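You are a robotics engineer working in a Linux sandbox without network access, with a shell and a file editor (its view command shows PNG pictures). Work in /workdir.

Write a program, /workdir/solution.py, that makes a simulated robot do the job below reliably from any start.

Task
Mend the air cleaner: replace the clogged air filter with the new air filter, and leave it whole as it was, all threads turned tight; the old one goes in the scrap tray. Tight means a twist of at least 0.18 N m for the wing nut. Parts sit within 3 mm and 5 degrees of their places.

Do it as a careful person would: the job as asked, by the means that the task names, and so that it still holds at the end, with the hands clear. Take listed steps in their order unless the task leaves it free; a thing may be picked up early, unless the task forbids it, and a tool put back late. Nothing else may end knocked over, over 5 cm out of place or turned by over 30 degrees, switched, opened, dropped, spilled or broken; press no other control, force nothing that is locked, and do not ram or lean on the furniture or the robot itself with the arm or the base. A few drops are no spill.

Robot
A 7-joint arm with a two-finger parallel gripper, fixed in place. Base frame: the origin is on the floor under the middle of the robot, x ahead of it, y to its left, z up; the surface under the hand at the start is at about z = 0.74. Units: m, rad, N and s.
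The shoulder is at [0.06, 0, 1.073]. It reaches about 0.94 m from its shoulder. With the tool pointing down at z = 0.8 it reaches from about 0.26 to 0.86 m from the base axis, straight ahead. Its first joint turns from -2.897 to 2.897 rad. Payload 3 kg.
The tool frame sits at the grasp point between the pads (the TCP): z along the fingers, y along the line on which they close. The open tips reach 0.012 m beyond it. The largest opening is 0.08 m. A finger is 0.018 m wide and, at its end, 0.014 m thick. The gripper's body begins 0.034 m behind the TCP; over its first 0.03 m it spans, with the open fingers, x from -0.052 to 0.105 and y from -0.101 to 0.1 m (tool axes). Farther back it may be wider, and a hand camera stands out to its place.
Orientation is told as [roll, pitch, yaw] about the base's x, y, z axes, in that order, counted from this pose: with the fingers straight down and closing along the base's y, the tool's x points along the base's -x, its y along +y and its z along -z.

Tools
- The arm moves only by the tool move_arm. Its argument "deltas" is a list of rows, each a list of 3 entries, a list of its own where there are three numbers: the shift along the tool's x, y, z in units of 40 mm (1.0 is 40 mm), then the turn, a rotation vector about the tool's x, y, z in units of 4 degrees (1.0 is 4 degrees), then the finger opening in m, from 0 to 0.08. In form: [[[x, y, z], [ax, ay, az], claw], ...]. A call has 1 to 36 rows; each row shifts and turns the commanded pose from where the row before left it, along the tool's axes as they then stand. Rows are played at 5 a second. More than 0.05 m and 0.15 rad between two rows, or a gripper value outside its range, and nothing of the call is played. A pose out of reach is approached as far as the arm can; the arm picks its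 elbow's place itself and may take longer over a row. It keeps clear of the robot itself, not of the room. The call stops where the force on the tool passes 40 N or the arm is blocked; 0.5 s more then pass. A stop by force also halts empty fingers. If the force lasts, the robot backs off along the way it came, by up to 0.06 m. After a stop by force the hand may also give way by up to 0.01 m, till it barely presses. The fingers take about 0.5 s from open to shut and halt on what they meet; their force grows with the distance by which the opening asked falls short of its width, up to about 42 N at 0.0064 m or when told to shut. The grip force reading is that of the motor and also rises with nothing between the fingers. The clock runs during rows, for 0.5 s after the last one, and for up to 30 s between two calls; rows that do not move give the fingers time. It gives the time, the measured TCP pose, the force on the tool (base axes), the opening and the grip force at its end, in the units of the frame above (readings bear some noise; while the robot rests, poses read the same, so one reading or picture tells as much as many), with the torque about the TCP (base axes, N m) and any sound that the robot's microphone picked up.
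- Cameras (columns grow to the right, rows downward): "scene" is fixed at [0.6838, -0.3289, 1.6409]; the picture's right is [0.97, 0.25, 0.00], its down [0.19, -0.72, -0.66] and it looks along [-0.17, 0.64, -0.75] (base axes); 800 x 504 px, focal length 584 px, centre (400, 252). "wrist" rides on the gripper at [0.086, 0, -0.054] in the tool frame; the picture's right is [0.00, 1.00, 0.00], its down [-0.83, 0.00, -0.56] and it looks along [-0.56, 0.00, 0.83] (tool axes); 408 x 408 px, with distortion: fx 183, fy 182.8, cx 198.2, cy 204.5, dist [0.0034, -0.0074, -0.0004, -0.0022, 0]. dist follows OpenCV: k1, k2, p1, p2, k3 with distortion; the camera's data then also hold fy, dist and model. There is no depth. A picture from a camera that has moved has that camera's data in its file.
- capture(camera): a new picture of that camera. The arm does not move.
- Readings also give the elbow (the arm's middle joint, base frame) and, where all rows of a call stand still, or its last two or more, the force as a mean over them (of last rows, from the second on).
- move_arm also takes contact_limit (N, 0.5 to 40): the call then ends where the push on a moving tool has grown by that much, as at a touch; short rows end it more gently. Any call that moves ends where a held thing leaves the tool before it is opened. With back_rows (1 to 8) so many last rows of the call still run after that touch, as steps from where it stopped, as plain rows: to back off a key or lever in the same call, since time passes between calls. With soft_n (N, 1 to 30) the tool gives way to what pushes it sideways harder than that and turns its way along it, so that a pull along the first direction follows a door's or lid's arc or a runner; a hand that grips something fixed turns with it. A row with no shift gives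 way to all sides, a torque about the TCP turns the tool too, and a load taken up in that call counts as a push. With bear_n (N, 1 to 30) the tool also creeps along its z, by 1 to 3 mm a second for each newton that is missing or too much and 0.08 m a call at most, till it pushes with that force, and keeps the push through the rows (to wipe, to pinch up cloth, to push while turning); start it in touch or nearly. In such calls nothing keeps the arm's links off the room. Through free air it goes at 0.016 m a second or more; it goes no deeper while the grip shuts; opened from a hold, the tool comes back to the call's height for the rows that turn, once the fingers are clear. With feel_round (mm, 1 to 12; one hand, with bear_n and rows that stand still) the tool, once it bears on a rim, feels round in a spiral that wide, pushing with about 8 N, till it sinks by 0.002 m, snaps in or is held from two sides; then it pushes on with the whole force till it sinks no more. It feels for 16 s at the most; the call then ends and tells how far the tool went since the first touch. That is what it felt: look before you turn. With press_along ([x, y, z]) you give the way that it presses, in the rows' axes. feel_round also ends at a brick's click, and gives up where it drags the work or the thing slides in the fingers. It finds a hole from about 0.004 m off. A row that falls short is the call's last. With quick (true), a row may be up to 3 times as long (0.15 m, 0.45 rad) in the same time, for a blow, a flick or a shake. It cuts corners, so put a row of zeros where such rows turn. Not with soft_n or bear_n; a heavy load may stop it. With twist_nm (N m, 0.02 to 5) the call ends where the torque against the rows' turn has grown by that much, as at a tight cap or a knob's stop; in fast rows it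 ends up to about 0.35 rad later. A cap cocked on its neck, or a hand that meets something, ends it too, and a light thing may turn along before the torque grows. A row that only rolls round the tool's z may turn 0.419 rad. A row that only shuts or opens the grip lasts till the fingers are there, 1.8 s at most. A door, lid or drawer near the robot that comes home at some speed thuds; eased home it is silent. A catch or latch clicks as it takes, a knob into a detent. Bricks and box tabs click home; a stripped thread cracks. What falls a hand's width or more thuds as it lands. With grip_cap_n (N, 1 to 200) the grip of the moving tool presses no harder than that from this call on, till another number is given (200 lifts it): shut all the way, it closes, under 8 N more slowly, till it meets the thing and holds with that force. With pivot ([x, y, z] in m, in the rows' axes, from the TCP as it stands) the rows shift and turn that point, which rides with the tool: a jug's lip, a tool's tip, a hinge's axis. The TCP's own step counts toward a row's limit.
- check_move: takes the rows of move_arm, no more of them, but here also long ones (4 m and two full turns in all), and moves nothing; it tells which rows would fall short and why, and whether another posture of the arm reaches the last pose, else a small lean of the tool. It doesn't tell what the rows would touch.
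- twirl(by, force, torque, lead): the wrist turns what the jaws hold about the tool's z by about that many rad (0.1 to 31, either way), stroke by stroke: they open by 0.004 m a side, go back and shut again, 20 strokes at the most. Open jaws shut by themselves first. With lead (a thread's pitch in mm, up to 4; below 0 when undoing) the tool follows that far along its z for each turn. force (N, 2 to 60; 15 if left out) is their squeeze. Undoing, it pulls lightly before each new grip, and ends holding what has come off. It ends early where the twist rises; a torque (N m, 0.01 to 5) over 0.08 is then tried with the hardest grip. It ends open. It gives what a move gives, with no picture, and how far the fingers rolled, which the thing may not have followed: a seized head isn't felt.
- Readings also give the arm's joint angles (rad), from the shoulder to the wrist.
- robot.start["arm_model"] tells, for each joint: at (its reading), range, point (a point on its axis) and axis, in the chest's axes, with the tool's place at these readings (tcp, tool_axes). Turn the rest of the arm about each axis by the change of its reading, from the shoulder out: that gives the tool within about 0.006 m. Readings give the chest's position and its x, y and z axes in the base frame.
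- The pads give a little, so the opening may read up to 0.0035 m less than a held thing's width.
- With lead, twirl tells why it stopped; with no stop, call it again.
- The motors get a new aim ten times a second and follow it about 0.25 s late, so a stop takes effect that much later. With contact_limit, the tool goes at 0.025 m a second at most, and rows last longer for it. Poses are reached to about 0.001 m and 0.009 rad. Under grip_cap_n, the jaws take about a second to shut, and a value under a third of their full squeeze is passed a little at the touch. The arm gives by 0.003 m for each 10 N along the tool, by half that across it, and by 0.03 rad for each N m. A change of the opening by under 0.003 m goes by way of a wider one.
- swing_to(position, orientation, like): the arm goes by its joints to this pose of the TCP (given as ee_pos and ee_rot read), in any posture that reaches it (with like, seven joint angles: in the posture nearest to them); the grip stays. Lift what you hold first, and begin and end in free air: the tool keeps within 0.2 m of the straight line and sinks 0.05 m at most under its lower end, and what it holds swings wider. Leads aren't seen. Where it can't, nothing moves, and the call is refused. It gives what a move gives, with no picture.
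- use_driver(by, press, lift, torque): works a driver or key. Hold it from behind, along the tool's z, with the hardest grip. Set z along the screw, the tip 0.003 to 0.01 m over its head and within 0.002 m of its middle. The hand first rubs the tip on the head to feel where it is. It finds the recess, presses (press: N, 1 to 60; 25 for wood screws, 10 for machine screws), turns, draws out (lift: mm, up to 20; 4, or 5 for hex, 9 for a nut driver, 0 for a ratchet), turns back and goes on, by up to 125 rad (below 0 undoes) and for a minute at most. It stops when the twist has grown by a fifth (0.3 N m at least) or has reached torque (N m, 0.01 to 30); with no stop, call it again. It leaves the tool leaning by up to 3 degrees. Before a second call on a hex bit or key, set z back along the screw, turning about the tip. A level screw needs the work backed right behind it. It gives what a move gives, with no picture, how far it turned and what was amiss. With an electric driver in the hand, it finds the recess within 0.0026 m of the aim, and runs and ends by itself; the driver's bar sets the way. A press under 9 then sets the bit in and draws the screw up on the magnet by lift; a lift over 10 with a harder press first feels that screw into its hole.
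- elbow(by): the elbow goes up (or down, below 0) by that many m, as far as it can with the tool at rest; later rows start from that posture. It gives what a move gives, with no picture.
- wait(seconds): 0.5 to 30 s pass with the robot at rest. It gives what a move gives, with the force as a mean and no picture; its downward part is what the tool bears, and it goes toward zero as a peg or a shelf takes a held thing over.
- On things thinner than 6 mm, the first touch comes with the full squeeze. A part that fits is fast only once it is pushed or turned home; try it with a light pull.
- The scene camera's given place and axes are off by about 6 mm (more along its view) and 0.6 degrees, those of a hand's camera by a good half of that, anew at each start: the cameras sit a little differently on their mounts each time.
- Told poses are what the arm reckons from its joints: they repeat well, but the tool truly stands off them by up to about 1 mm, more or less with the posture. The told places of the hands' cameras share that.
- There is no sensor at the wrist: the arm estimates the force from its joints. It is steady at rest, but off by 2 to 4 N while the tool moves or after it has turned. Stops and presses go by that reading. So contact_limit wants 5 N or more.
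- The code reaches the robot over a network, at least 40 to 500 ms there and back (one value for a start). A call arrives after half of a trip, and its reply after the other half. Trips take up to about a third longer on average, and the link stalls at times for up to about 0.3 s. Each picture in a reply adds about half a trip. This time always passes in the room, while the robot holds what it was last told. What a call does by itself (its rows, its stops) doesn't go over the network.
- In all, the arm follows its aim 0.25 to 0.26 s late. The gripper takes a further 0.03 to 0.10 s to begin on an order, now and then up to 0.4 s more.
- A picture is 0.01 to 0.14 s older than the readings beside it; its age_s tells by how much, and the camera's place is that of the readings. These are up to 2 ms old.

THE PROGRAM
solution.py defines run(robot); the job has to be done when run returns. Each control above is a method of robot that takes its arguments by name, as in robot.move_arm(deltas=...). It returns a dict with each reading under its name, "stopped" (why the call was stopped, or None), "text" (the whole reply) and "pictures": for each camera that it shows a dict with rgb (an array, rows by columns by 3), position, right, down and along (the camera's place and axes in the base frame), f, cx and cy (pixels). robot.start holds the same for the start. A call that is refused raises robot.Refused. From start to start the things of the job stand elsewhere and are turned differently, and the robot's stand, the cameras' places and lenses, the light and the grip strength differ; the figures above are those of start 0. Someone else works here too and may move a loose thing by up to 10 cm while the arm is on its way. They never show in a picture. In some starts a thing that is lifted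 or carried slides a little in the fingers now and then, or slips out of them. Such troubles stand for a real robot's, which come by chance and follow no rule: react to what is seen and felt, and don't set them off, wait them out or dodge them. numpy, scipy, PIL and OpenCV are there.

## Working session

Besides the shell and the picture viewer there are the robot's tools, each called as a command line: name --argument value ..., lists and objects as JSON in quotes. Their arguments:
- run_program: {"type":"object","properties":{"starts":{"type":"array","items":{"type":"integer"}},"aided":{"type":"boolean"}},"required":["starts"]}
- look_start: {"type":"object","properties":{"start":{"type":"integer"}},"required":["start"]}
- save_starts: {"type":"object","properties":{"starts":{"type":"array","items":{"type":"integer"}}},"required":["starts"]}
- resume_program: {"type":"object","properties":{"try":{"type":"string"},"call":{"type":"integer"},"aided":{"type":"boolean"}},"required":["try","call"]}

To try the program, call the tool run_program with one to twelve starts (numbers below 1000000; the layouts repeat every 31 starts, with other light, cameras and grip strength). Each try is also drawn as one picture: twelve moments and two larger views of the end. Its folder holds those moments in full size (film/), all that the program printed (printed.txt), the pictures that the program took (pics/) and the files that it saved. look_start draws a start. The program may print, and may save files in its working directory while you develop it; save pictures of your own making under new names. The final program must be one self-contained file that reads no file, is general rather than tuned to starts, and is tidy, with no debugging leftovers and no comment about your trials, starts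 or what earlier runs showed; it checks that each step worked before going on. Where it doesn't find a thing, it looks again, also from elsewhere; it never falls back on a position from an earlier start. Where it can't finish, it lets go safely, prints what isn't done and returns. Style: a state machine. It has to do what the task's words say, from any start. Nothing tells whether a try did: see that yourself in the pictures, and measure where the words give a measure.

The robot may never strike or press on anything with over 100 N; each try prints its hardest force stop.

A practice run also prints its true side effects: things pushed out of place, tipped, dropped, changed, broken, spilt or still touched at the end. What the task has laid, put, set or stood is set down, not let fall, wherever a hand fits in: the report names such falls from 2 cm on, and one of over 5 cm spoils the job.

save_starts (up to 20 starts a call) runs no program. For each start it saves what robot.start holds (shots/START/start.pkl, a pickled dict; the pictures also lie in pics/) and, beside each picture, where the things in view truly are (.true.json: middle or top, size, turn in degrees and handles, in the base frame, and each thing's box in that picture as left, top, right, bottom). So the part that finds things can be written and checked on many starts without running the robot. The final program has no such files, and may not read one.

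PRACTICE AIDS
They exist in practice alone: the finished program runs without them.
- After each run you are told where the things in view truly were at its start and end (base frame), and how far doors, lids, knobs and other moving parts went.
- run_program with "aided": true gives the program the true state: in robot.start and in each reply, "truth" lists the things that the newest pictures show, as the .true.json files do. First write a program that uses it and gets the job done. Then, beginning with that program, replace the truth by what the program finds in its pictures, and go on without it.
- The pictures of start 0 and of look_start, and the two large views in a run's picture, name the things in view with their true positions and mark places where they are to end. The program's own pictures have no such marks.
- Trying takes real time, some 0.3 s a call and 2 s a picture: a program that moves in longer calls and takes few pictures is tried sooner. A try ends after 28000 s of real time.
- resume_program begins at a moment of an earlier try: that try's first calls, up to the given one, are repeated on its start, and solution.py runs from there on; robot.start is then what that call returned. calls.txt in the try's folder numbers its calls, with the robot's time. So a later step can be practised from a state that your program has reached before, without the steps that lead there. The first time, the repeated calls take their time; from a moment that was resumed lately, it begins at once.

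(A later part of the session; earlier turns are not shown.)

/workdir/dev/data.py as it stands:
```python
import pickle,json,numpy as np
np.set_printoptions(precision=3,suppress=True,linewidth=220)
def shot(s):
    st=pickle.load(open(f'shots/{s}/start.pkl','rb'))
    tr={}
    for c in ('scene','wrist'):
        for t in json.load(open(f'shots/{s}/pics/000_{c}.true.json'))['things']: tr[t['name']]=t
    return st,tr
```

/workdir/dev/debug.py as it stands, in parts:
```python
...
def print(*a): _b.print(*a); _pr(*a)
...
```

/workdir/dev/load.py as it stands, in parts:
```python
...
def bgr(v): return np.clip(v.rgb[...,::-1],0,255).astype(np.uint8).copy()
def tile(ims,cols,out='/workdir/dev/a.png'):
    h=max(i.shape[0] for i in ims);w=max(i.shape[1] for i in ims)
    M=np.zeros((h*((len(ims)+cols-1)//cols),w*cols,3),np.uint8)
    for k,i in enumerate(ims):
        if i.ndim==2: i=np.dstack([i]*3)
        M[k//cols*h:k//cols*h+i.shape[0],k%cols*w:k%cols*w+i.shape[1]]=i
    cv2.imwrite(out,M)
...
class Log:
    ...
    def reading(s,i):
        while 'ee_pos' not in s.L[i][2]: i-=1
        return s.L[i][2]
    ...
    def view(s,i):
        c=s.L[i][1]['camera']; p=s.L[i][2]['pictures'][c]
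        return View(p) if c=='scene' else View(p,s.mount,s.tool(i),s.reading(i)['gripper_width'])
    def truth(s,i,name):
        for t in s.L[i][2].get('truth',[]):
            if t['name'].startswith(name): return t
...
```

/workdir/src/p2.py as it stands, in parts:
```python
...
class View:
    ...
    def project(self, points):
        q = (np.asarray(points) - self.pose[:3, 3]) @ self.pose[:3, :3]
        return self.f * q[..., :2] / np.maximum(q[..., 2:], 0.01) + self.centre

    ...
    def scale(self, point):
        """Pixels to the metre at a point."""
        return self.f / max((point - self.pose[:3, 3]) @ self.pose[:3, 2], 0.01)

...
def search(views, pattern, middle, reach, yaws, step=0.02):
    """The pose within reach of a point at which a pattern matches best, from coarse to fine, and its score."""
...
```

```bash
cd /workdir && cat src/p4.py src/p5.py
```

```text
# ------------------------------------------------------------------------------------------------------ handling

OVERVIEW = BENCH + 0.36
OVERVIEW_STANDS = ((0, -0.07), (-0.22, -0.05), (0.2, -0.07), (-0.1, 0.12), (0.1, 0.1))
AMPLE_GAP, LEAST_GAP = 0.012, 0.002
NUT_OPENING = 0.05


class Hand:
    """Looks for parts, takes them, carries them and sets them down."""

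    def __init__(self, robot):
        self.robot = robot
        self.arm = Arm(robot)
        self.room = Room()
        self.mount = np.eye(4)      # correction of the hand camera's told pose
        self.facing = 0.0           # the tool's yaw at which the camera looks towards the engine
        self.chart = None           # the newest overview
        self.held = None
        self.hold = None            # the held part's pose in the tool frame

    def look(self):
        picture = self.robot.capture(camera="wrist")["pictures"]["wrist"]
        return View(picture, self.mount, self.arm.tool, self.arm.width)

    def look_at_scene(self):
        return View(self.robot.capture(camera="scene")["pictures"]["scene"])

    def look_down_on(self, point, height):
        """Takes a picture with the camera nearly over a point and the TCP at least so high above it."""
        position = point + heading(self.facing) * 0.06 + (0, 0, height)
        position[:2] *= np.clip(norm(position[:2]), REACH[0] + 0.05, REACH[1] - 0.06) / norm(position[:2])
        goal = hand_pose(position, self.facing)
        while self.gap([goal]) < 0.02 and goal[2, 3] < OVERVIEW:
            goal = moved(goal, z=0.02)
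        self.travel(goal)
        return self.look()

    def held_pieces(self):
        return [apply(self.arm.tool @ self.hold, piece) for piece in self.held.pieces] if self.held else []

    def overviews(self):
        """Pictures of the bench from one place after another."""
        for x, y in OVERVIEW_STANDS:
            yield self.look_down_on(apply(self.room.engine, (x, y - 0.06, 0)), OVERVIEW - BENCH)
        yield self.look_at_scene()

    def survey(self):
        """Brings the places of the tray and the loose parts up to date."""
        self.chart = next(self.overviews())
        for part in (NEW_FILTER, COVER):
            if part not in self.room.parts or not self.room.on_stud(self.room.parts[part]):
                T = self.room.find_loose(part, self.chart)
                if T is not None:
                    self.room.parts[part] = T
        self.room.find_tray(self.chart)

    def locate(self, part):
        """Finds a part by a close look, first where it was last seen, then wherever an overview shows it."""
        def guesses():
            yield self.room.parts.get(part)
            for view in self.overviews():
                yield self.room.find(part, view)

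        for guess in guesses():
            if guess is not None:
                middle = apply(guess, (0, 0, part.height / 2))
                T = self.room.find(part, self.look_down_on(middle, 0.05 if part is NUT else 0.13))
                if T is not None:
                    self.room.parts[part] = T
                    return T
        raise Trouble(f"the {part.name} can't be found")

    def gap(self, poses, opening=None, without=(), laden=True):
        """The least distance to other things of the hand, and of what it holds, at these tool poses."""
        points = hand_points(self.arm.width if opening is None else opening)
        if min(apply(T, points)[:, 2].min() for T in poses) < BENCH + 0.001:
            return -1.0
        if self.held and laden:
            points = np.vstack([points, apply(self.hold, np.vstack(self.held.pieces))])
        return self.room.distance(np.vstack([apply(T, points) for T in poses]), without).min()

    def choose(self, options, opening, without=(), laden=True):
        """Of (cost, tool pose) options, the cheapest that the hand can be lowered to with room to spare."""
        best, least = None, np.inf
        for cost, T in sorted(options, key=lambda option: option[0]):
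            if cost > least:
                break
            if wrist_allows(T) and self.gap([T], opening, without, laden) > LEAST_GAP:
                gap = self.gap([moved(T, z=z) for z in (0, 0.015, 0.03, 0.06)], opening, without, laden)
                cost += 400 * max(AMPLE_GAP - gap, 0)
                if gap > LEAST_GAP and cost < least:
                    best, least = T, cost
        if best is None:
            raise Trouble("there is no room for the hand")
        return best

    def awkwardness(self, T):
        yaw, pitch, roll = hand_angles(T)
        return 0.4 * abs(yaw - self.facing) + 3 * abs(pitch) + 8 * abs(roll)

    def travel(self, goal):
        """Goes to a pose: up, across at the lowest height that is clear, and down."""
        start = self.arm.aim
        for z in span(min(max(start[2, 3], goal[2, 3]), OVERVIEW), OVERVIEW, 0.02):
            leg = [moved(T, z=max(z - T[2, 3], 0)) for T in (start, goal)]
            if self.gap(route(leg, 0.02)) > AMPLE_GAP:
                break
        self.arm.go(*leg, goal)
        self.check_grip()

    def check_grip(self):
        if self.held and self.arm.width < 0.6 * self.held.grip_width:
            raise Trouble(f"the {self.held.name} has slipped out")

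    def close_on(self, part):
        """Grips a part and notes how it sits in the hand: the pads centre it between them."""
        self.arm.grip(0.0, grip_cap_n=part.squeeze)
        if abs(self.arm.width - part.grip_width) > 0.004:
            raise Trouble(f"the fingers have not closed on the {part.name}")
        hold = inv(self.arm.tool) @ self.room.parts[part]
        axis = hold[:3, 2] * (1, 0, 1) / np.hypot(hold[0, 2], hold[2, 2])
        self.hold = pose(hold[:3, 3] * (1, 0, 1), np.c_[np.cross((0, 1, 0), axis), (0, 1, 0), axis])

    def lift(self, part, height):
        self.held = part
        del self.room.parts[part]
        self.arm.go(moved(self.arm.aim, z=height), stride=0.015)
        self.check_grip()

    def check_hold(self):
        """Looks how the held part sits now; it may have slid or swung between the pads."""
        if self.held in (NUT, OLD_FILTER):
            return
        view, tool = self.look(), self.arm.tool
        T = fit([view], self.held, lambda x: tool @ pose((x[0], 0, x[1]), turn(y=x[2])) @ self.hold,
                (0.002, 0.002, 0.02), (16, 8, 4, 2))
        if view.support(self.held, T) < 0.4:
            raise Trouble(f"the {self.held.name} sits badly in the hand")
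        self.hold = inv(tool) @ T

    def grasps(self, part):
        T = self.room.parts[part]
        point = apply(T, (0, 0, part.grip_height))
        yaws = bearing(T[:3, 0]) + np.array([0, np.pi]) if part is NUT else self.facing + np.arange(24) * np.pi / 12
        poses = [hand_pose(point, yaw, pitch, roll)
                 for yaw, pitch, roll in product(yaws, (0, -0.25, 0.25, -0.5, 0.5), (0, -0.12, 0.12))]
        return [(self.awkwardness(T), T) for T in poses]

    def take(self, part):
        """Picks a part up from where it was just seen."""
        T = self.room.parts[part]
        fitted = self.room.on_stud(T)
        opening = part.grip_width + 0.016
        if fitted:
            grasp = hand_pose(apply(T, (0, 0, part.grip_height)), self.facing)
        else:
            grasp = self.choose(self.grasps(part), opening, [part])
        self.arm.opening = opening
        self.travel(moved(grasp, z=0.03))
        if not fitted:
            now = self.room.follow(part, self.look())
            if now is None or apart(now, T) > 0.005:
                raise Trouble(f"the {part.name} is no longer where it was")
            grasp = moved(grasp, *(now - T)[:3, 3])
            self.room.parts[part] = now
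        self.arm.settle(moved(grasp, z=0.03), 0.001)
        self.reach(grasp)
        self.close_on(part)
        if fitted:
            self.lift(part, STUD_TIP + 0.015 - T[2, 3])
            return
        overhang = 0.052 + part.radius - apart(T, self.room.engine)
        if overhang > 0:
            outward = heading(bearing(T[:3, 3] - self.room.stud(BENCH)))
            self.reach(moved(grasp, *outward * overhang + (0, 0, 0.004)))
        self.lift(part, 0.02)

    def reach(self, goal):
        """Goes the last bit to a pose, ready to stop at a touch."""
        if self.arm.touch(goal) and self.arm.touch(goal) and norm((self.arm.tool - goal)[:3, 3]) > 0.002:
            raise Trouble("the hand has met something")
        self.arm.settle(goal, 0.001)

    def placing(self, foot, yaw):
        """The tool pose at about this yaw that has the held part upright with its foot at a point."""
        return pose(foot, turn(z=yaw)) @ inv(self.hold)

    def placings(self, feet, costs):
        poses = [(cost, self.placing(foot, self.facing + k * np.pi / 8)) for foot, cost in zip(feet, costs) for k in range(16)]
        return [(cost + self.awkwardness(T), T) for cost, T in poses]

    def lower(self, goal):
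        """Lowers the held part till it bears. Returns how far above the goal that was."""
        for _ in range(2):
            self.arm.touch(moved(goal, z=-0.006), stride=0.003)
            self.check_grip()
            if self.arm.tool[2, 3] - goal[2, 3] < 0.0015:
                break
        return self.arm.tool[2, 3] - goal[2, 3]

    def release(self):
        """Opens the fingers round a part that has been set down, and draws them off it."""
        part, self.held = self.held, None
        self.room.parts[part] = self.arm.tool @ self.hold
        self.arm.grip(part.grip_width + 0.016)
        self.arm.go(moved(self.arm.aim, z=0.04), stride=0.015)

    def set_down(self, goal):
        self.arm.go(moved(goal, z=0.015))
        if self.lower(goal) > 0.012:
            raise Trouble(f"the {self.held.name} has met something on its way down")
        self.release()

    def park(self):
        """Stands the held part on a bare place of the bench."""
        for _ in range(3):
            spots = self.room.free_spots(self.chart)[:8]
            goal = self.choose(self.placings(spots, 0.1 * np.arange(8)), self.held.grip_width + 0.016)
            spot = (goal @ self.hold)[:3, 3]
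            self.travel(moved(goal, *heading(self.facing) * 0.03 + (0, 0, 0.11)))
            view = self.look().without(self.held_pieces())
            if (view.shows("blue", spot + lathe((0.015, 0), (0.03, 0), (0.045, 0))) < -0.5).mean() < 0.03:
                self.check_hold()
                goal = self.placing(spot, hand_angles(goal)[0])
                self.travel(moved(goal, z=0.03))
                return self.set_down(goal)
            self.chart = next(self.overviews()).without(self.held_pieces())
        raise Trouble("there is no bare place on the bench")

    def put_in_tray(self):
        """Sets the held part down in the tray, looking for the tray once more on the way."""
        for _ in range(3):
            before = self.room.tray
            view = self.look_down_on(before[:3, 3] + heading(self.facing) * 0.02, 0.24)
            if not self.room.find_tray(view.without(self.held_pieces()), before):
                raise Trouble("the tray is no longer where it was")
            if apart(before, self.room.tray) < 0.02:
                break
        inside = grid(span(-0.036, 0.036, 0.018), span(-0.026, 0.026, 0.013), [TRAY_FLOOR])
        goal = self.choose(self.placings(apply(self.room.tray, inside), 20 * norm(inside[:, :2], axis=1)),
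                           self.held.grip_width + 0.016)
        self.travel(moved(goal, z=0.045))
        if self.lower(goal) > 0.015:
            raise Trouble(f"the {self.held.name} has met something over the tray's floor")
        self.release()

    def put_on_stud(self, foot_height, yaw):
        """Lowers the held part over the stud till its foot is at that height."""
        part, foot = self.held, self.room.stud(foot_height)
        rise = STUD_TIP - foot_height
        self.travel(moved(self.placing(foot, yaw), z=rise + 0.015))
        self.check_hold()
        goal = self.placing(foot, yaw)
        self.arm.settle(moved(goal, z=rise + 0.008))
        if self.lower(goal) > 0.002:
            self.arm.play([self.arm.aim] * 2, bear_n=6, feel_round=4)
            goal = moved(self.arm.tool, z=goal[2, 3] - self.arm.tool[2, 3])
            if self.lower(goal) > 0.003:
                raise Trouble(f"the {part.name} doesn't go down the stud")


# ------------------------------------------------------------------------------------------------ state machine

THREAD_START = STUD_TIP - 0.003   # the nut's foot when it rests on the first turn of the thread
MOST_STROKES = 24
TWIST_STOP, TWIST_TIGHT = 0.4, 0.28
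MOST_VISITS = 8


class State(Enum):
    FIND_CLEANER = "find the air cleaner"
    FIND_THE_REST = "find the new filter and the scrap tray"
    REMOVE_NUT = "take off the wing nut"
    REMOVE_COVER = "take off the cover"
    SCRAP_OLD_FILTER = "put the clogged filter in the scrap tray"
    FIT_NEW_FILTER = "fit the new filter"
    FIT_COVER = "fit the cover"
    START_NUT = "start the wing nut on its thread"
    TIGHTEN_NUT = "tighten the wing nut"
    INSPECT = "check the finished work"
    DONE = "done"


class Job(Hand):
    """The states. Each is a method named after it that returns the next state or raises Trouble."""

    def find_cleaner(self):
        self.arm.go(moved(self.arm.aim, z=max(OVERVIEW - self.arm.tool[2, 3], 0)))
        for view in self.first_looks():
            cover, support = find_closed_cleaner(view)
            if support > 0.2 and self.measure_cleaner(cover):
                return State.FIND_THE_REST
        raise Trouble("the air cleaner can't be found")

    def first_looks(self):
        """Pictures of both cameras, from where the arm stands and then from either side."""
        ahead = bearing(self.arm.tool[:3, 3])
        for aside in (0, 0.5, -0.5, 1, -1):
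            if aside:
                self.arm.go(hand_pose(heading(ahead + aside) * 0.48 + (0, 0, OVERVIEW + 0.05), ahead + aside))
            yield self.look_at_scene()
            yield self.look()

    def measure_cleaner(self, guess):
        """Looks at the closed cleaner from several sides, which gives the stud's place and the camera's mounting."""
        self.facing = bearing(guess[:3, 3])
        views = [self.look_down_on(guess[:3, 3] - heading(self.facing) * 0.06, OVERVIEW - SEAT)]
        cover, support = find_closed_cleaner(views[0])
        if support < 0.25:
            return False
        yaws = span(-np.pi, np.pi, 0.05)
        engine, score = search(views, ENGINE_PATTERN, (*cover[:2, 3], BENCH), 0, yaws)
        if score < 0.2:
            return False
        self.facing += np.clip(wrap(bearing(engine[:3, 1]) - self.facing), 0, 1)
        for aside, beyond in ((0, 0.06), (-1.4, 0), (-1.4, 0.06), (1.4, 0.06), (1.4, 0)):
            yaw = self.facing + aside
            self.arm.go(hand_pose(cover[:3, 3] + heading(yaw) * beyond + (0, 0, 0.135), yaw))
            views.append(self.look())
        mount, cover = calibrate(views, cover)
        if np.mean([view.support(COVER_ABOVE_BASE, cover) for view in views]) < 0.6:
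            return False
        self.mount = mount
        self.room.engine, _ = search(views[:2], ENGINE_PATTERN, (*cover[:2, 3], BENCH), 0, yaws)
        self.room.parts = {part: pose(self.room.stud(part.seat)) for part in (NUT, COVER, OLD_FILTER)}
        return True

    def find_the_rest(self):
        room = self.room
        views = [view.without(room.pieces()) for view in (next(self.overviews()), self.look_at_scene())]
        yaws = bearing(room.engine[:3, 0]) + span(-1.2, 1.2, 0.1)
        leaflet, score = search(views, LEAFLET_PATTERN, room.stud(BENCH), 0.6, yaws, 0.03)
        if score > 0.35:
            room.leaflet = leaflet
        self.survey()
        if NEW_FILTER not in room.parts:
            self.locate(NEW_FILTER)
        self.need_tray()
        return State.REMOVE_NUT

    def need_tray(self):
        if not self.room.find_tray(self.chart) and not any(self.room.find_tray(view) for view in self.overviews()):
            raise Trouble("the scrap tray can't be found")

    def nut_grasp(self, yaw):
        return hand_pose(self.room.stud(self.room.parts[NUT][2, 3] + NUT.grip_height), yaw)

    def straddle_nut(self, way):
        """Brings the open fingers down beside the wings, with play to turn that way (1 undoes). Returns the yaw."""
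        middle = self.facing - 0.3 * way
        yaw = middle + wrap(bearing(self.room.parts[NUT][:3, 0]) - middle, np.pi)
        self.arm.opening = NUT_OPENING
        self.travel(moved(self.nut_grasp(yaw), z=0.03))
        self.reach(self.nut_grasp(yaw))
        return yaw

    def turn_nut(self, start, end, swing=SPIN, **options):
        """Turns the gripped nut from one yaw to another, following the thread. Returns why it stopped, or None."""
        height = self.room.parts[NUT][2, 3] + THREAD_PITCH * (end - start) / (2 * np.pi)
        self.room.parts[NUT] = pose(self.room.stud(np.clip(height, NUT.seat, STUD_TIP)), turn(z=end))
        return self.arm.play(route([self.arm.aim, self.nut_grasp(end)], swing=swing), **options)

    def swing_back(self, yaw):
        self.arm.grip(NUT_OPENING)
        self.arm.go(self.nut_grasp(yaw), swing=SPIN)
        self.arm.settle(self.nut_grasp(yaw), 0.0012)

    def nut_comes_off(self):
        """Pulls lightly on the gripped nut."""
        start = self.arm.tool
        self.arm.go(moved(start, z=0.003))
        if self.arm.tool[2, 3] - start[2, 3] > 0.0015 and not self.arm.touch(moved(start, z=0.012), 0.003, force=8):
            return True
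        self.arm.go(start)
        return False

    def remove_nut(self):
        if not self.room.on_stud(self.locate(NUT)):
            return State.REMOVE_COVER
        yaw = self.straddle_nut(1)
        for _ in range(MOST_STROKES):
            self.close_on(NUT)
            if self.turn_nut(yaw, self.facing + np.pi / 2):
                raise Trouble("the wing nut doesn't turn")
            if self.nut_comes_off():
                self.lift(NUT, 0.01)
                self.park()
                return State.REMOVE_NUT
            yaw = self.facing - np.pi / 2
            self.swing_back(yaw)
        raise Trouble("the wing nut doesn't come off")

    def remove_cover(self):
        self.survey()
        if not self.room.on_stud(self.locate(COVER)):
            return State.SCRAP_OLD_FILTER
        self.take(COVER)
        self.park()
        return State.REMOVE_COVER

    def old_filter_is_scrapped(self):
        T = self.locate(OLD_FILTER)
        return not self.room.on_stud(T) and self.room.in_tray(apply(T, (0, 0, OLD_FILTER.height / 2)), 0.015)

    def scrap_old_filter(self):
        self.survey()
        self.need_tray()
        if self.old_filter_is_scrapped():
            return State.FIT_NEW_FILTER
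        self.take(OLD_FILTER)
        self.put_in_tray()
        return State.SCRAP_OLD_FILTER

    def fit_part(self, part):
        """Takes one step towards having a part on the stud. Returns whether it is seen to be there."""
        if self.room.on_stud(self.locate(part)):
            return True
        self.take(part)
        if tilt(self.hold) < np.pi - 0.2:
            self.park()
        else:
            self.put_on_stud(SEAT, self.facing)
            self.release()
        return False

    def fit_new_filter(self):
        return State.FIT_COVER if self.fit_part(NEW_FILTER) else State.FIT_NEW_FILTER

    def fit_cover(self):
        return State.START_NUT if self.fit_part(COVER) else State.FIT_COVER

    def start_nut(self):
        start, end = self.facing + np.pi / 2, self.facing - np.pi / 2
        if self.room.on_stud(self.locate(NUT)):
            yaw = self.straddle_nut(-1)
            self.close_on(NUT)
        else:
            yaw = start
            self.take(NUT)
            self.put_on_stud(THREAD_START, yaw)
            self.held = None
            self.room.parts[NUT] = pose(self.room.stud(THREAD_START), turn(z=yaw))
        for _ in range(2):
            self.turn_nut(yaw, end, swing=0.2, bear_n=4, twist_nm=TWIST_STOP)
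            yaw = start
            self.swing_back(yaw)
            self.close_on(NUT)
        if self.nut_comes_off():
            self.lift(NUT, 0.01)
            raise Trouble("the thread has not caught")
        self.arm.grip(NUT_OPENING)
        self.arm.go(moved(self.arm.aim, z=0.04))
        return State.TIGHTEN_NUT

    def tighten_nut(self):
        if not self.room.on_stud(self.locate(NUT)):
            return State.START_NUT
        yaw = self.straddle_nut(-1)
        for _ in range(MOST_STROKES):
            self.close_on(NUT)
            if self.turn_nut(yaw, self.facing - np.pi / 2, twist_nm=TWIST_STOP):
                break
            yaw = self.facing + np.pi / 2
            self.swing_back(yaw)
        loaded = self.arm.twist
        self.arm.grip(NUT_OPENING)
        self.arm.rest()
        twist = loaded - self.arm.twist
        if twist < TWIST_TIGHT:
            raise Trouble("the wing nut is not tight yet")
        print(f"The wing nut held a twist of {twist:.2f} N m.")
        self.arm.go(moved(self.arm.aim, z=0.04))
        return State.INSPECT

    def inspect(self):
        self.survey()
        if not self.old_filter_is_scrapped():
            self.take(OLD_FILTER)
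            self.put_in_tray()
            return State.INSPECT
        self.survey()
        return State.DONE

    def recover(self):
        """Leaves the hand empty and clear: a part that is still held is set down first."""
        if self.held and self.arm.width > 0.6 * self.held.grip_width:
            self.park()
        self.held = None
        self.arm.grip(min(max(self.arm.opening, self.arm.width + 0.016), WIDE_OPEN))
        self.arm.go(moved(self.arm.aim, z=np.clip(OVERVIEW - self.arm.tool[2, 3], 0, 0.06)))

    def run(self):
        state, visits = State.FIND_CLEANER, dict.fromkeys(State, 0)
        while state is not State.DONE and visits[state] < MOST_VISITS:
            visits[state] += 1
            try:
                state = getattr(self, state.name.lower())()
            except (Trouble, self.robot.Refused) as trouble:
                print(f"While trying to {state.value}: {trouble}.")
                self.recover()
        steps = list(State)
        left = [step.value for step in steps[steps.index(state):-1]]
        print("Not done: " + "; ".join(left) + "." if left else "The air cleaner is mended.")


def run(robot):
    Job(robot).run()
```

```bash
cd /workdir && for f in dev/build.sh dev/debug.py dev/ed.py dev/load.py dev/show.py dev/ev.py; do echo "=== $f"; cat $f; done; ls runs* 2>/dev/null | tail -40; ls dev
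```

```text
=== dev/build.sh
#!/bin/sh
cd /workdir
if [ "$1" = final ]; then cat src/p*.py > solution.py; else cat src/p*.py dev/debug.py $2 > solution.py; fi
python -c "import solution" && wc -l solution.py; rm -rf __pycache__
=== dev/debug.py


# ---- dev appendix
import pickle as _pk, traceback as _tb, time as _time, functools as _ft
np.set_printoptions(precision=4, suppress=True, linewidth=220)
_STD=('t','ee_pos','ee_rot','ft_force','moment','gripper_width','grip_force','joint angles','elbow','chest position','chest axes',"joints allow a turn about the tool's z of",'mean force')
import builtins as _b, io as _io
_out=_io.StringIO()
def _pr(*a): _b.print(*a,file=_out)
def print(*a): _b.print(*a); _pr(*a)
def _f(x):
    if isinstance(x,np.ndarray) and x.shape==(4,4): return f"<{x[:3,3]} yaw {np.degrees(bearing(x[:3,0])):.1f} tilt {np.degrees(tilt(x)):.1f}>"
    if isinstance(x,Part): return x.name
    if isinstance(x,View): return 'view'
    if isinstance(x,(float,np.floating)): return f'{x:.4f}'
    if isinstance(x,(tuple,list)): return '('+', '.join(map(_f,x))+')' if len(x)<4 else f'[{len(x)}]'
    return str(x)[:70].replace('\n',' ')
class _Spy:
    def __init__(s,r): s.r=r; s.start=r.start; s.Refused=r.Refused; s.log=[('start',{},r.start)]
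    def __getattr__(s,name):
        def call(**kw):
            try: o=getattr(s.r,name)(**kw)
            except s.Refused as e:
                s.log.append((name,kw,{'refused':str(e)})); _pr('   REFUSED',name,e); raise
            s.log.append((name,kw,o)); n=len(s.log)-1
            if name=='capture':
                _pr(f'   #{n} pic {kw["camera"]}',' '.join(f"{t['name'].split()[0]}:{t['centre']}y{t['yaw']}t{t['tilt']}" for t in o.get('truth',[]) if t['name'] not in('scrap','air cleaner leaflet')))
            elif 'ee_pos' in o:
                extra=[l[:200] for l in o['text'].split('\n') if l.split(':')[0] not in _STD]
                _pr(f'   #{n} t{o["t"]:.0f} r{len(kw.get("deltas",[]))}',{k:v for k,v in kw.items() if k!='deltas'} or '',o['ee_pos'],o['ee_rot'],'F',o['ft_force'],'Mz',o['moment'][2],'w',o['gripper_width'],'q7',o['joint angles'][6],*extra)
            else: _pr(f'   #{n}',name,o['text'][:400])
            return {k:v for k,v in o.items() if k!='truth'}
        return call
def _trace(owner,name,post=None):
    fn=owner[name] if isinstance(owner,dict) else getattr(owner,name)
    @_ft.wraps(fn)
    def w(*a,**k):
        t=_time.process_time(); r=fn(*a,**k)
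        if name=='search': a=[n for n,v in globals().items() if v is a[1]]
        _pr(f' {name}({", ".join(_f(x) for x in a if not isinstance(x,(Hand,Room,View)))}) -> {_f(r)} {post(*a) if post else ""} [{_time.process_time()-t:.1f}s]')
        return r
    if isinstance(owner,dict): owner[name]=w
    else: setattr(owner,name,w)
for _n in ('search','calibrate','find_closed_cleaner'): _trace(globals(),_n)
for _n in ('find_fitted','find_loose','follow'): _trace(Room,_n)
for _n in ('choose','lower'): _trace(Hand,_n)
for _n in ('check_hold',): _trace(Hand,_n,lambda s,*a:_f(s.hold))
for _n in ('lift',): _trace(Hand,_n,lambda s,*a:_f(s.hold))
for _s in list(State)[:-1]: _trace(Job,_s.name.lower(),lambda *a:'=========')
_run=run
def run(robot):
    spy=_Spy(robot)
    try: _run(spy)
    except Exception: _pr(_tb.format_exc()); print('CRASH',_tb.format_exc()[-300:])
    open('trace.txt','w').write(_out.getvalue())
    if 'replay' in type(robot).__dict__: return
    for _,_,o in spy.log:
        if 'pictures' in o: o['pictures']={c:{k:v for k,v in p.items() if k!='rgb'} for c,p in o['pictures'].items()}
    _pk.dump(spy.log,open('log.pkl','wb'))
=== dev/ed.py
def sub(p,*pairs):
    p='/workdir/src/'+p if '/' not in p else p
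    s=open(p).read()
    for a,b in pairs:
        assert s.count(a)==1,(p,a,s.count(a))
        s=s.replace(a,b)
    open(p,'w').write(s)
=== dev/load.py
import sys,glob,types,time,pickle
sys.path.insert(0,'/workdir/dev')
from data import *
src=''.join(open(f).read() for f in sorted(glob.glob('/workdir/src/p*.py')))
open('/workdir/dev/prog.py','w').write(src)
from prog import *
def toolpose(r): return pose(r['ee_pos'],Rotation.from_euler('xyz',r['ee_rot']).as_matrix()@DOWN)
def yawof(T): return np.degrees(bearing(T[:3,0]))
def bgr(v): return np.clip(v.rgb[...,::-1],0,255).astype(np.uint8).copy()
def tile(ims,cols,out='/workdir/dev/a.png'):
    h=max(i.shape[0] for i in ims);w=max(i.shape[1] for i in ims)
    M=np.zeros((h*((len(ims)+cols-1)//cols),w*cols,3),np.uint8)
    for k,i in enumerate(ims):
        if i.ndim==2: i=np.dstack([i]*3)
        M[k//cols*h:k//cols*h+i.shape[0],k%cols*w:k%cols*w+i.shape[1]]=i
    cv2.imwrite(out,M)
def maps(v):
    o=np.zeros(v.rgb.shape,np.uint8)+90
    for n,c in (('blue',(200,120,40)),('pale',(220,220,220)),('brown',(20,60,20)),('red',(0,0,255)),('orange',(0,200,255))): o[v.colours[n]>0]=c
    o[v.visible==0]//=3
    return o
def readlog(name):
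    L=pickle.load(open(f'/workdir/runs/{name}/log.pkl','rb'))
    files={c:iter(sorted(glob.glob(f'/workdir/runs/{name}/pics/*_{c}.png'),key=lambda f:int(f.split('/')[-1].split('_')[0]))) for c in ('scene','wrist')}
    for n,k,o in L:
        for c,p in o.get('pictures',{}).items(): p['rgb']=cv2.imread(next(files[c]))[...,::-1].copy()
    return L
class Log:
    def __init__(s,name):
        s.name=name; s.L=readlog(name); s.mount=np.eye(4)
        s.pics=[i for i,(n,k,o) in enumerate(s.L) if n=='capture']
        s.wrist=[i for i in s.pics if s.L[i][1]['camera']=='wrist']
        for k in range(len(s.wrist)-5):
            if abs(s.reading(s.wrist[k+1])['ee_pos'][2]-0.95)<.005: break
        V=[s.view(i) for i in s.wrist[k:k+6]]
        s.mount,s.cover=calibrate(V,find_closed_cleaner(V[0])[0])
        s.engine,_=search(V[:2],ENGINE_PATTERN,(*s.cover[:2,3],BENCH),0,span(-np.pi,np.pi,0.05))
    def reading(s,i):
        while 'ee_pos' not in s.L[i][2]: i-=1
        return s.L[i][2]
    def tool(s,i): return toolpose(s.reading(i))
    def view(s,i):
        c=s.L[i][1]['camera']; p=s.L[i][2]['pictures'][c]
        return View(p) if c=='scene' else View(p,s.mount,s.tool(i),s.reading(i)['gripper_width'])
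    def truth(s,i,name):
        for t in s.L[i][2].get('truth',[]):
            if t['name'].startswith(name): return t
def draw(im,v,part,T,c=(0,255,0),k=1,o=(0,0)):
    for p in v.outline(part,T)[1]: cv2.circle(im,tuple(((p-o+.5)*k-.5).round().astype(int)),0 if k<3 else 1,c,-1)
    return im
=== dev/show.py
from load import *
ims=[]
for a in sys.argv[1:]:
    if '_' in a: L=Log(a); continue
    v=L.view(int(a)); ims+=[cv2.putText(bgr(v),f'{L.name} {a}',(3,12),0,.45,(0,255,255)),maps(v)]
tile(ims,4)
=== dev/ev.py
import pickle,sys,numpy as np
from scipy.spatial.transform import Rotation
np.set_printoptions(precision=3,suppress=True)
N={'new air filter':'new','air cleaner cover':'cover','wing nut':'nut','clogged air filter':'old','scrap tray':'tray'}
for name in sys.argv[1:]:
    L=pickle.load(open(f'/workdir/runs/{name}/log.pkl','rb')); last={}; print('==',name); out=[]
    for i,(n,k,o) in enumerate(L):
        if 'ee_pos' in o:
            r=o
            h=[l for l in o.get('text','').split('\n') if l.startswith('heard') or 'left the tool' in l or 'out of reach' in l or 'blocked' in l or 'passed' in l]
            if h: out.append(f"\n  #{i} !! {o['ee_pos']} w{o['gripper_width']} {' '.join(x[:45] for x in h)}\n  ")
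        for t in o.get('truth',[]) if n in('capture','start') else []:
            if t['name'] not in N: continue
            c=np.array(t['centre']); nm=N[t['name']]
            R=Rotation.from_euler('xyz',r['ee_rot']).as_matrix()@np.diag([-1,1,-1]); q=R.T@(c-r['ee_pos'])
            held=np.linalg.norm(q)<0.06 and r['grip_force']>5
            key=(held,q if held else c,t['tilt'])
            if nm not in last or last[nm][0]!=held or np.linalg.norm(last[nm][1]-key[1])>(0.0017 if held else 0.003) or abs(last[nm][2]-key[2])>1:
                if nm in last or held: out.append(f"#{i} {nm} {'HELD '+str((q*1000).round()) if held else c} t{t['tilt']};")
                last[nm]=key
    print('  ',*out)
003_start0
004_start0
005_start0
006_start0
007_start0
008_start10
008_start23
008_start3
008_start5
008_start7
008_start9
009_start0
009_start3
010_start1
010_start10
010_start2
010_start20
010_start21
010_start23
010_start4
010_start5
010_start6
010_start7
010_start8
010_start9
a.png
b.png
blue.py
build.sh
core.py
data.py
debug.py
ed.py
ev.py
geo.py
geo2.py
geo3.py
geo4.py
leaf.py
lib0.py
lm.py
load.py
mont.py
ov.py
ov0.png
ov1.png
ov2.png
ov3.png
ov4.png
ov5.png
prog.py
show.py
stats.py
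t1.py
t2.py
t3.py
```

View /workdir/start0/pics/000_scene.png

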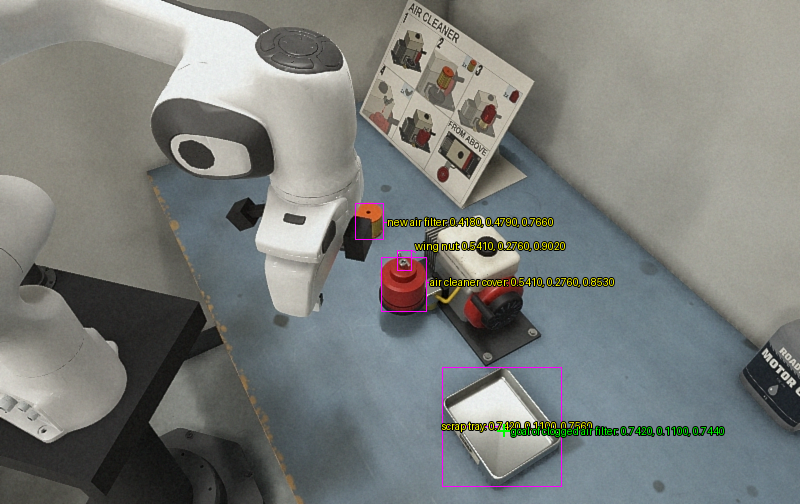

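```bash
cd /workdir && ls runs/010_start4 runs/010_start4/film | head -40; ls runs/010_start4/pics | wc -l; tail -30 runs/010_start4/printed.txt | cut -c1-260; du -sh runs; df -h /workdir
```

```text
runs/010_start4:
calls.txt
film
film.png
log.pkl
pics
printed.txt
solution.py

runs/010_start4/film:
00_0s.png
01_12s.png
02_23s.png
03_37s.png
04_55s.png
05_66s.png
06_82s.png
07_95s.png
08_112s.png
09_133s.png
10_150s.png
11_177s.png
30
       [-0.0063, -0.0026,  0.0105],
       [-0.0048, -0.0048,  0.0105],
       [-0.0026, -0.0063,  0.0105],
       [-0.    , -0.0068,  0.0105],
       [ 0.0026, -0.0063,  0.0105],
       [ 0.0048, -0.0048,  0.0105],
       [ 0.0063, -0.0026,  0.0105]]), array([[ 0.006 , -0.0017,  0.001 ],
       [ 0.006 ,  0.0017,  0.001 ],
       [ 0.012 , -0.0017,  0.004 ],
       [ 0.012 ,  0.0017,  0.004 ],
       [ 0.019 , -0.0017,  0.012 ],
       [ 0.019 ,  0.0017,  0.012 ],
       [ 0.019 , -0.0017,  0.021 ],
       [ 0.019 ,  0.0017,  0.021 ],
       [ 0.013 , -0.0017,  0.021 ],
       [ 0.013 ,  0.0017,  0.021 ],
       [ 0.006 , -0.0017,  0.011 ],
       [ 0.006 ,  0.0017,  0.011 ]]), array([[-0.006 , -0.0017,  0.001 ],
       [-0.006 ,  0.0017,  0.001 ],
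       [-0.012 , -0.0017,  0.004 ],
       [-0.012 ,  0.0017,  0.004 ],
       [-0.019 , -0.0017,  0.012 ],
       [-0.019 ,  0.0017,  0.012 ],
       [-0.019 , -0.0017,  0.021 ],
       [-0.019 ,  0.0017,  0.021 ],
       [-0.013 , -0.0017,  0.021 ],
       [-0.013 ,  0.0017,  0.021 ],
       [-0.006 , -0.0017,  0.011 ],
       [-0.006 ,  0.0017,  0.011 ]])), radius=0.019, height=0.021, seat=0.8919999999999999, grip_width=0.0125, grip_height=0.015, squeeze=200)

404M	runs
Filesystem      Size  Used Avail Use% Mounted on
/dev/vda        252G  1.9G   80G   3% /
```

```bash
cd /workdir/dev && export OMP_NUM_THREADS=1 && cat > t4.py <<'E'
from load import *
ims=[]
for name in ['010_start21','010_start1','010_start20','010_start9']:
    L=Log(name); got=[]
    for i in L.wrist:
        t=L.truth(i,'wing')
        if t and t['centre'][2]<0.77 and L.reading(i)['grip_force']<5:
            v=L.view(i); c=np.array(t['centre']); got.append((v.scale(c),i,v,c))
    got.sort(key=lambda g:g[0])
    for s,i,v,c in (got[0],got[-1]):
        p=v.project(c); r=int(0.05*s)
        M=np.array([[1,0,r-p[0]],[0,1,r-p[1]]])*(110/r)
        ims+=[cv2.putText(cv2.warpAffine(bgr(v),M,(220,220),flags=cv2.INTER_NEAREST),f'{name[4:]} {i} {s:.0f}',(3,12),0,.4,(0,255,255)),cv2.warpAffine(((v.colours['odd']+1)*127).astype(np.uint8),M,(220,220),flags=cv2.INTER_NEAREST)]
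tile(ims,4)
E
python t4.py
```

```text
(no output)
```

View /workdir/dev/a.png

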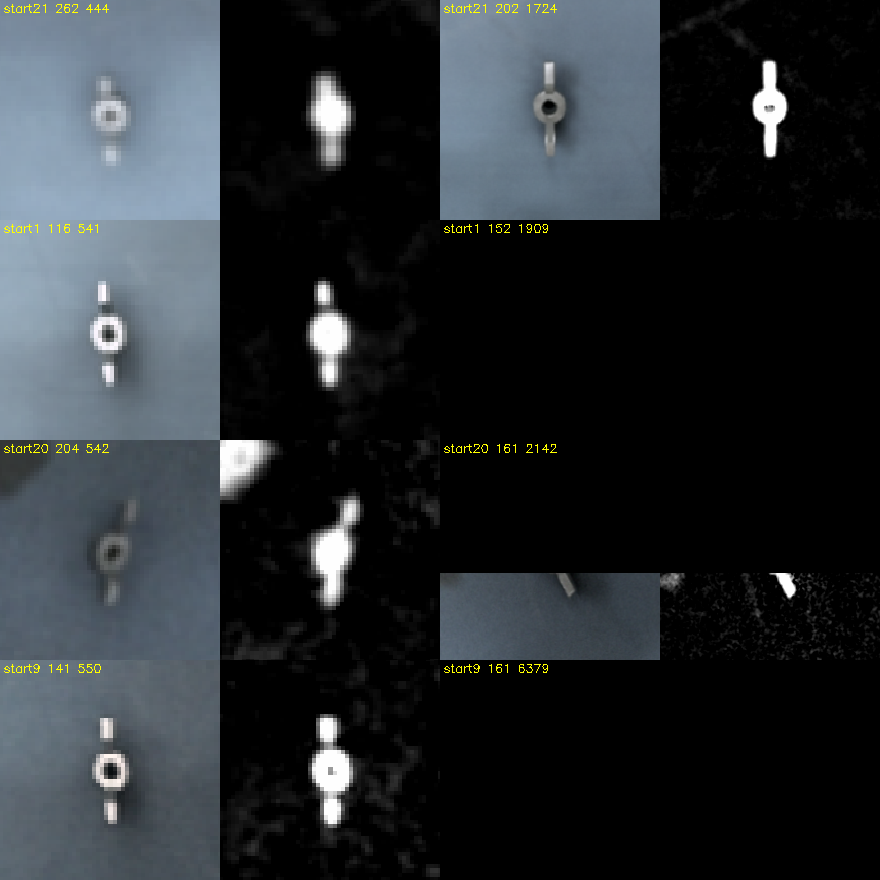

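```bash
cd /workdir/dev && cat > tq.py <<'E'
import pickle,sys,numpy as np
for name in sys.argv[1:]:
    L=pickle.load(open(f'/workdir/runs/{name}/log.pkl','rb')); out=[]; on=False
    for i,(n,k,o) in enumerate(L):
        if 'twist_nm' in k:
            out.append(f"{'*' if o['stopped'] else ''}{o['moment'][2]:.2f}/{o['gripper_width']*1000:.1f}"+(f"@{o['ee_rot'][2]:.2f}" if o['stopped'] else '')); g=o['grip_force']; on=bool(o['stopped'])
        elif on and 'moment' in o:
            out.append(f"({o['moment'][2]:.2f}/{o['gripper_width']*1000:.1f})"); on=o['gripper_width']<0.03
    print(name,'grip',g if out else '',*out)
E
python tq.py 010_start1 010_start2 010_start6 010_start8 010_start9 010_start10 010_start20 010_start23; grep -m2 -i "twist" ../runs/010_start8/printed.txt | cut -c1-400; python - <<'E'
import pickle
L=pickle.load(open('/workdir/runs/010_start8/log.pkl','rb'))
print([o['text'] for n,k,o in L if 'twist_nm' in k and o['stopped']][0])
E
```

```text
010_start1 grip 
010_start2 grip 
010_start6 grip 
010_start8 grip 
010_start9 grip 
010_start10 grip 
010_start20 grip 
010_start23 grip 
   #199 t293 r16 {'bear_n': 4, 'twist_nm': 0.4} [0.1873, 0.5779, 0.9126] [0.003, -0.002, -0.009] F [-1.6, -2.0, 4.2] Mz 0.02 w 0.0124 q7 1.389
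   #206 t304 r16 {'bear_n': 4, 'twist_nm': 0.4} [0.1872, 0.5778, 0.9115] [0.009, -0.002, -0.007] F [-1.2, -2.0, 4.8] Mz -0.04 w 0.0124 q7 1.396Traceback (most recent call last):
  File "<stdin>", line 3, in <module>
IndexError: list index out of range
```

```bash
cd /workdir/runs && for s in 1 8 10 23; do echo "== $s"; awk '/twist_nm/{on=1} on' 010_start$s/printed.txt | grep -E '^   #[0-9]+ t' | python3 -c "
import sys,re
o=[];on=False
for l in sys.stdin:
    m=re.search(r', (-?[\d.]+)\] F .* Mz (\S+) w (\S+) q7 \S+ ?(.*)',l)
    if 'twist_nm' in l: on=bool(m[4]); o.append(('*' if on else '')+m[2]+'/'+m[3][3:]+('@'+m[1][:5] if on else ''))
    elif on: o.append('('+m[2]+')'); on=False
print(*o)"; done; grep -h "twist_nm" 010_start8/printed.txt | grep -i stop | head -1 | cut -c1-400
```

```text
== 1
*0.48/125@-0.01 (0.48) 0.08/125 *0.45/125@2.107 (0.41) 0.14/125 0.02/125 -0.02/125 0.15/125 0.17/125 0.19/125 0.1/125 0.16/125 -0.02/125 0.11/125 *0.36/133@2.491 (0.23) *0.12/141@1.749 (-0.09) *0.17/143@1.464 (0.06) *0.15/141@1.29 (0.04) *0.18/143@1.037 (0.03) *-0.17/143@0.874 (-0.24) *0.61/154@0.782 (-0.13)
== 8
0.02/124 -0.04/124 -0.12/124 0.06/124 0.07/124 -0.09/124 0.12/124 0.0/124 0.2/124 0.07/124 -0.03/124 0.1/124 *0.1/139@1.936 (0.01) *0.18/13@2.178 (0.06) *-0.1/139@1.585 (-0.16) *-0.05/139@1.424 (-0.06) *-0.01/139@1.276 (-0.02) *0.19/139@1.116 (0.08) *0.05/139@0.949 (-0.04) *0.32/131@1.206 (0.13)
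== 10
*0.41/123@-1.57 (0.42) *0.37/123@-1.21 (0.33) 0.2/123 0.15/123 *0.26/123@0.325 (0.27) 0.03/123 -0.2/125 0.27/123 0.07/123 *0.15/123@-0.72 (0.13) 0.13/123 0.33/125 0.17/123 0.34/123 *0.32/123@0.365 (0.3) 0.24/123 *-0.07/141@0.461 (-0.05) *0.12/141@0.207 (0.05) *0.1/141@0.023 (0.07) *0.25/141@-0.10 (0.08) *0.07/141@-0.27 (0.03)
== 23
-0.16/124 -0.04/124 -0.31/124 -0.11/124 -0.17/124 -0.34/124 -0.14/124 -0.25/124 -0.16/124 -0.61/124 -0.06/124 -0.29/124 *0.07/14@-0.46 (-0.02) *-0.1/136@-0.69 (-0.11) *0.1/124@-0.38 (-0.08) *0.14/136@-0.86 (0.01) *0.09/124@-0.55 (-0.15) *0.22/128@-0.58 (-0.1)
   #262 t394 r8 {'twist_nm': 0.4} [0.1873, 0.5776, 0.9073] [0.0, -0.005, 1.936] F [1.7, -0.5, 0.1] Mz 0.1 w 0.0139 q7 -0.433 stopped in row 4: the torque grew by the amount asked; the commanded pose is now the measured one
```

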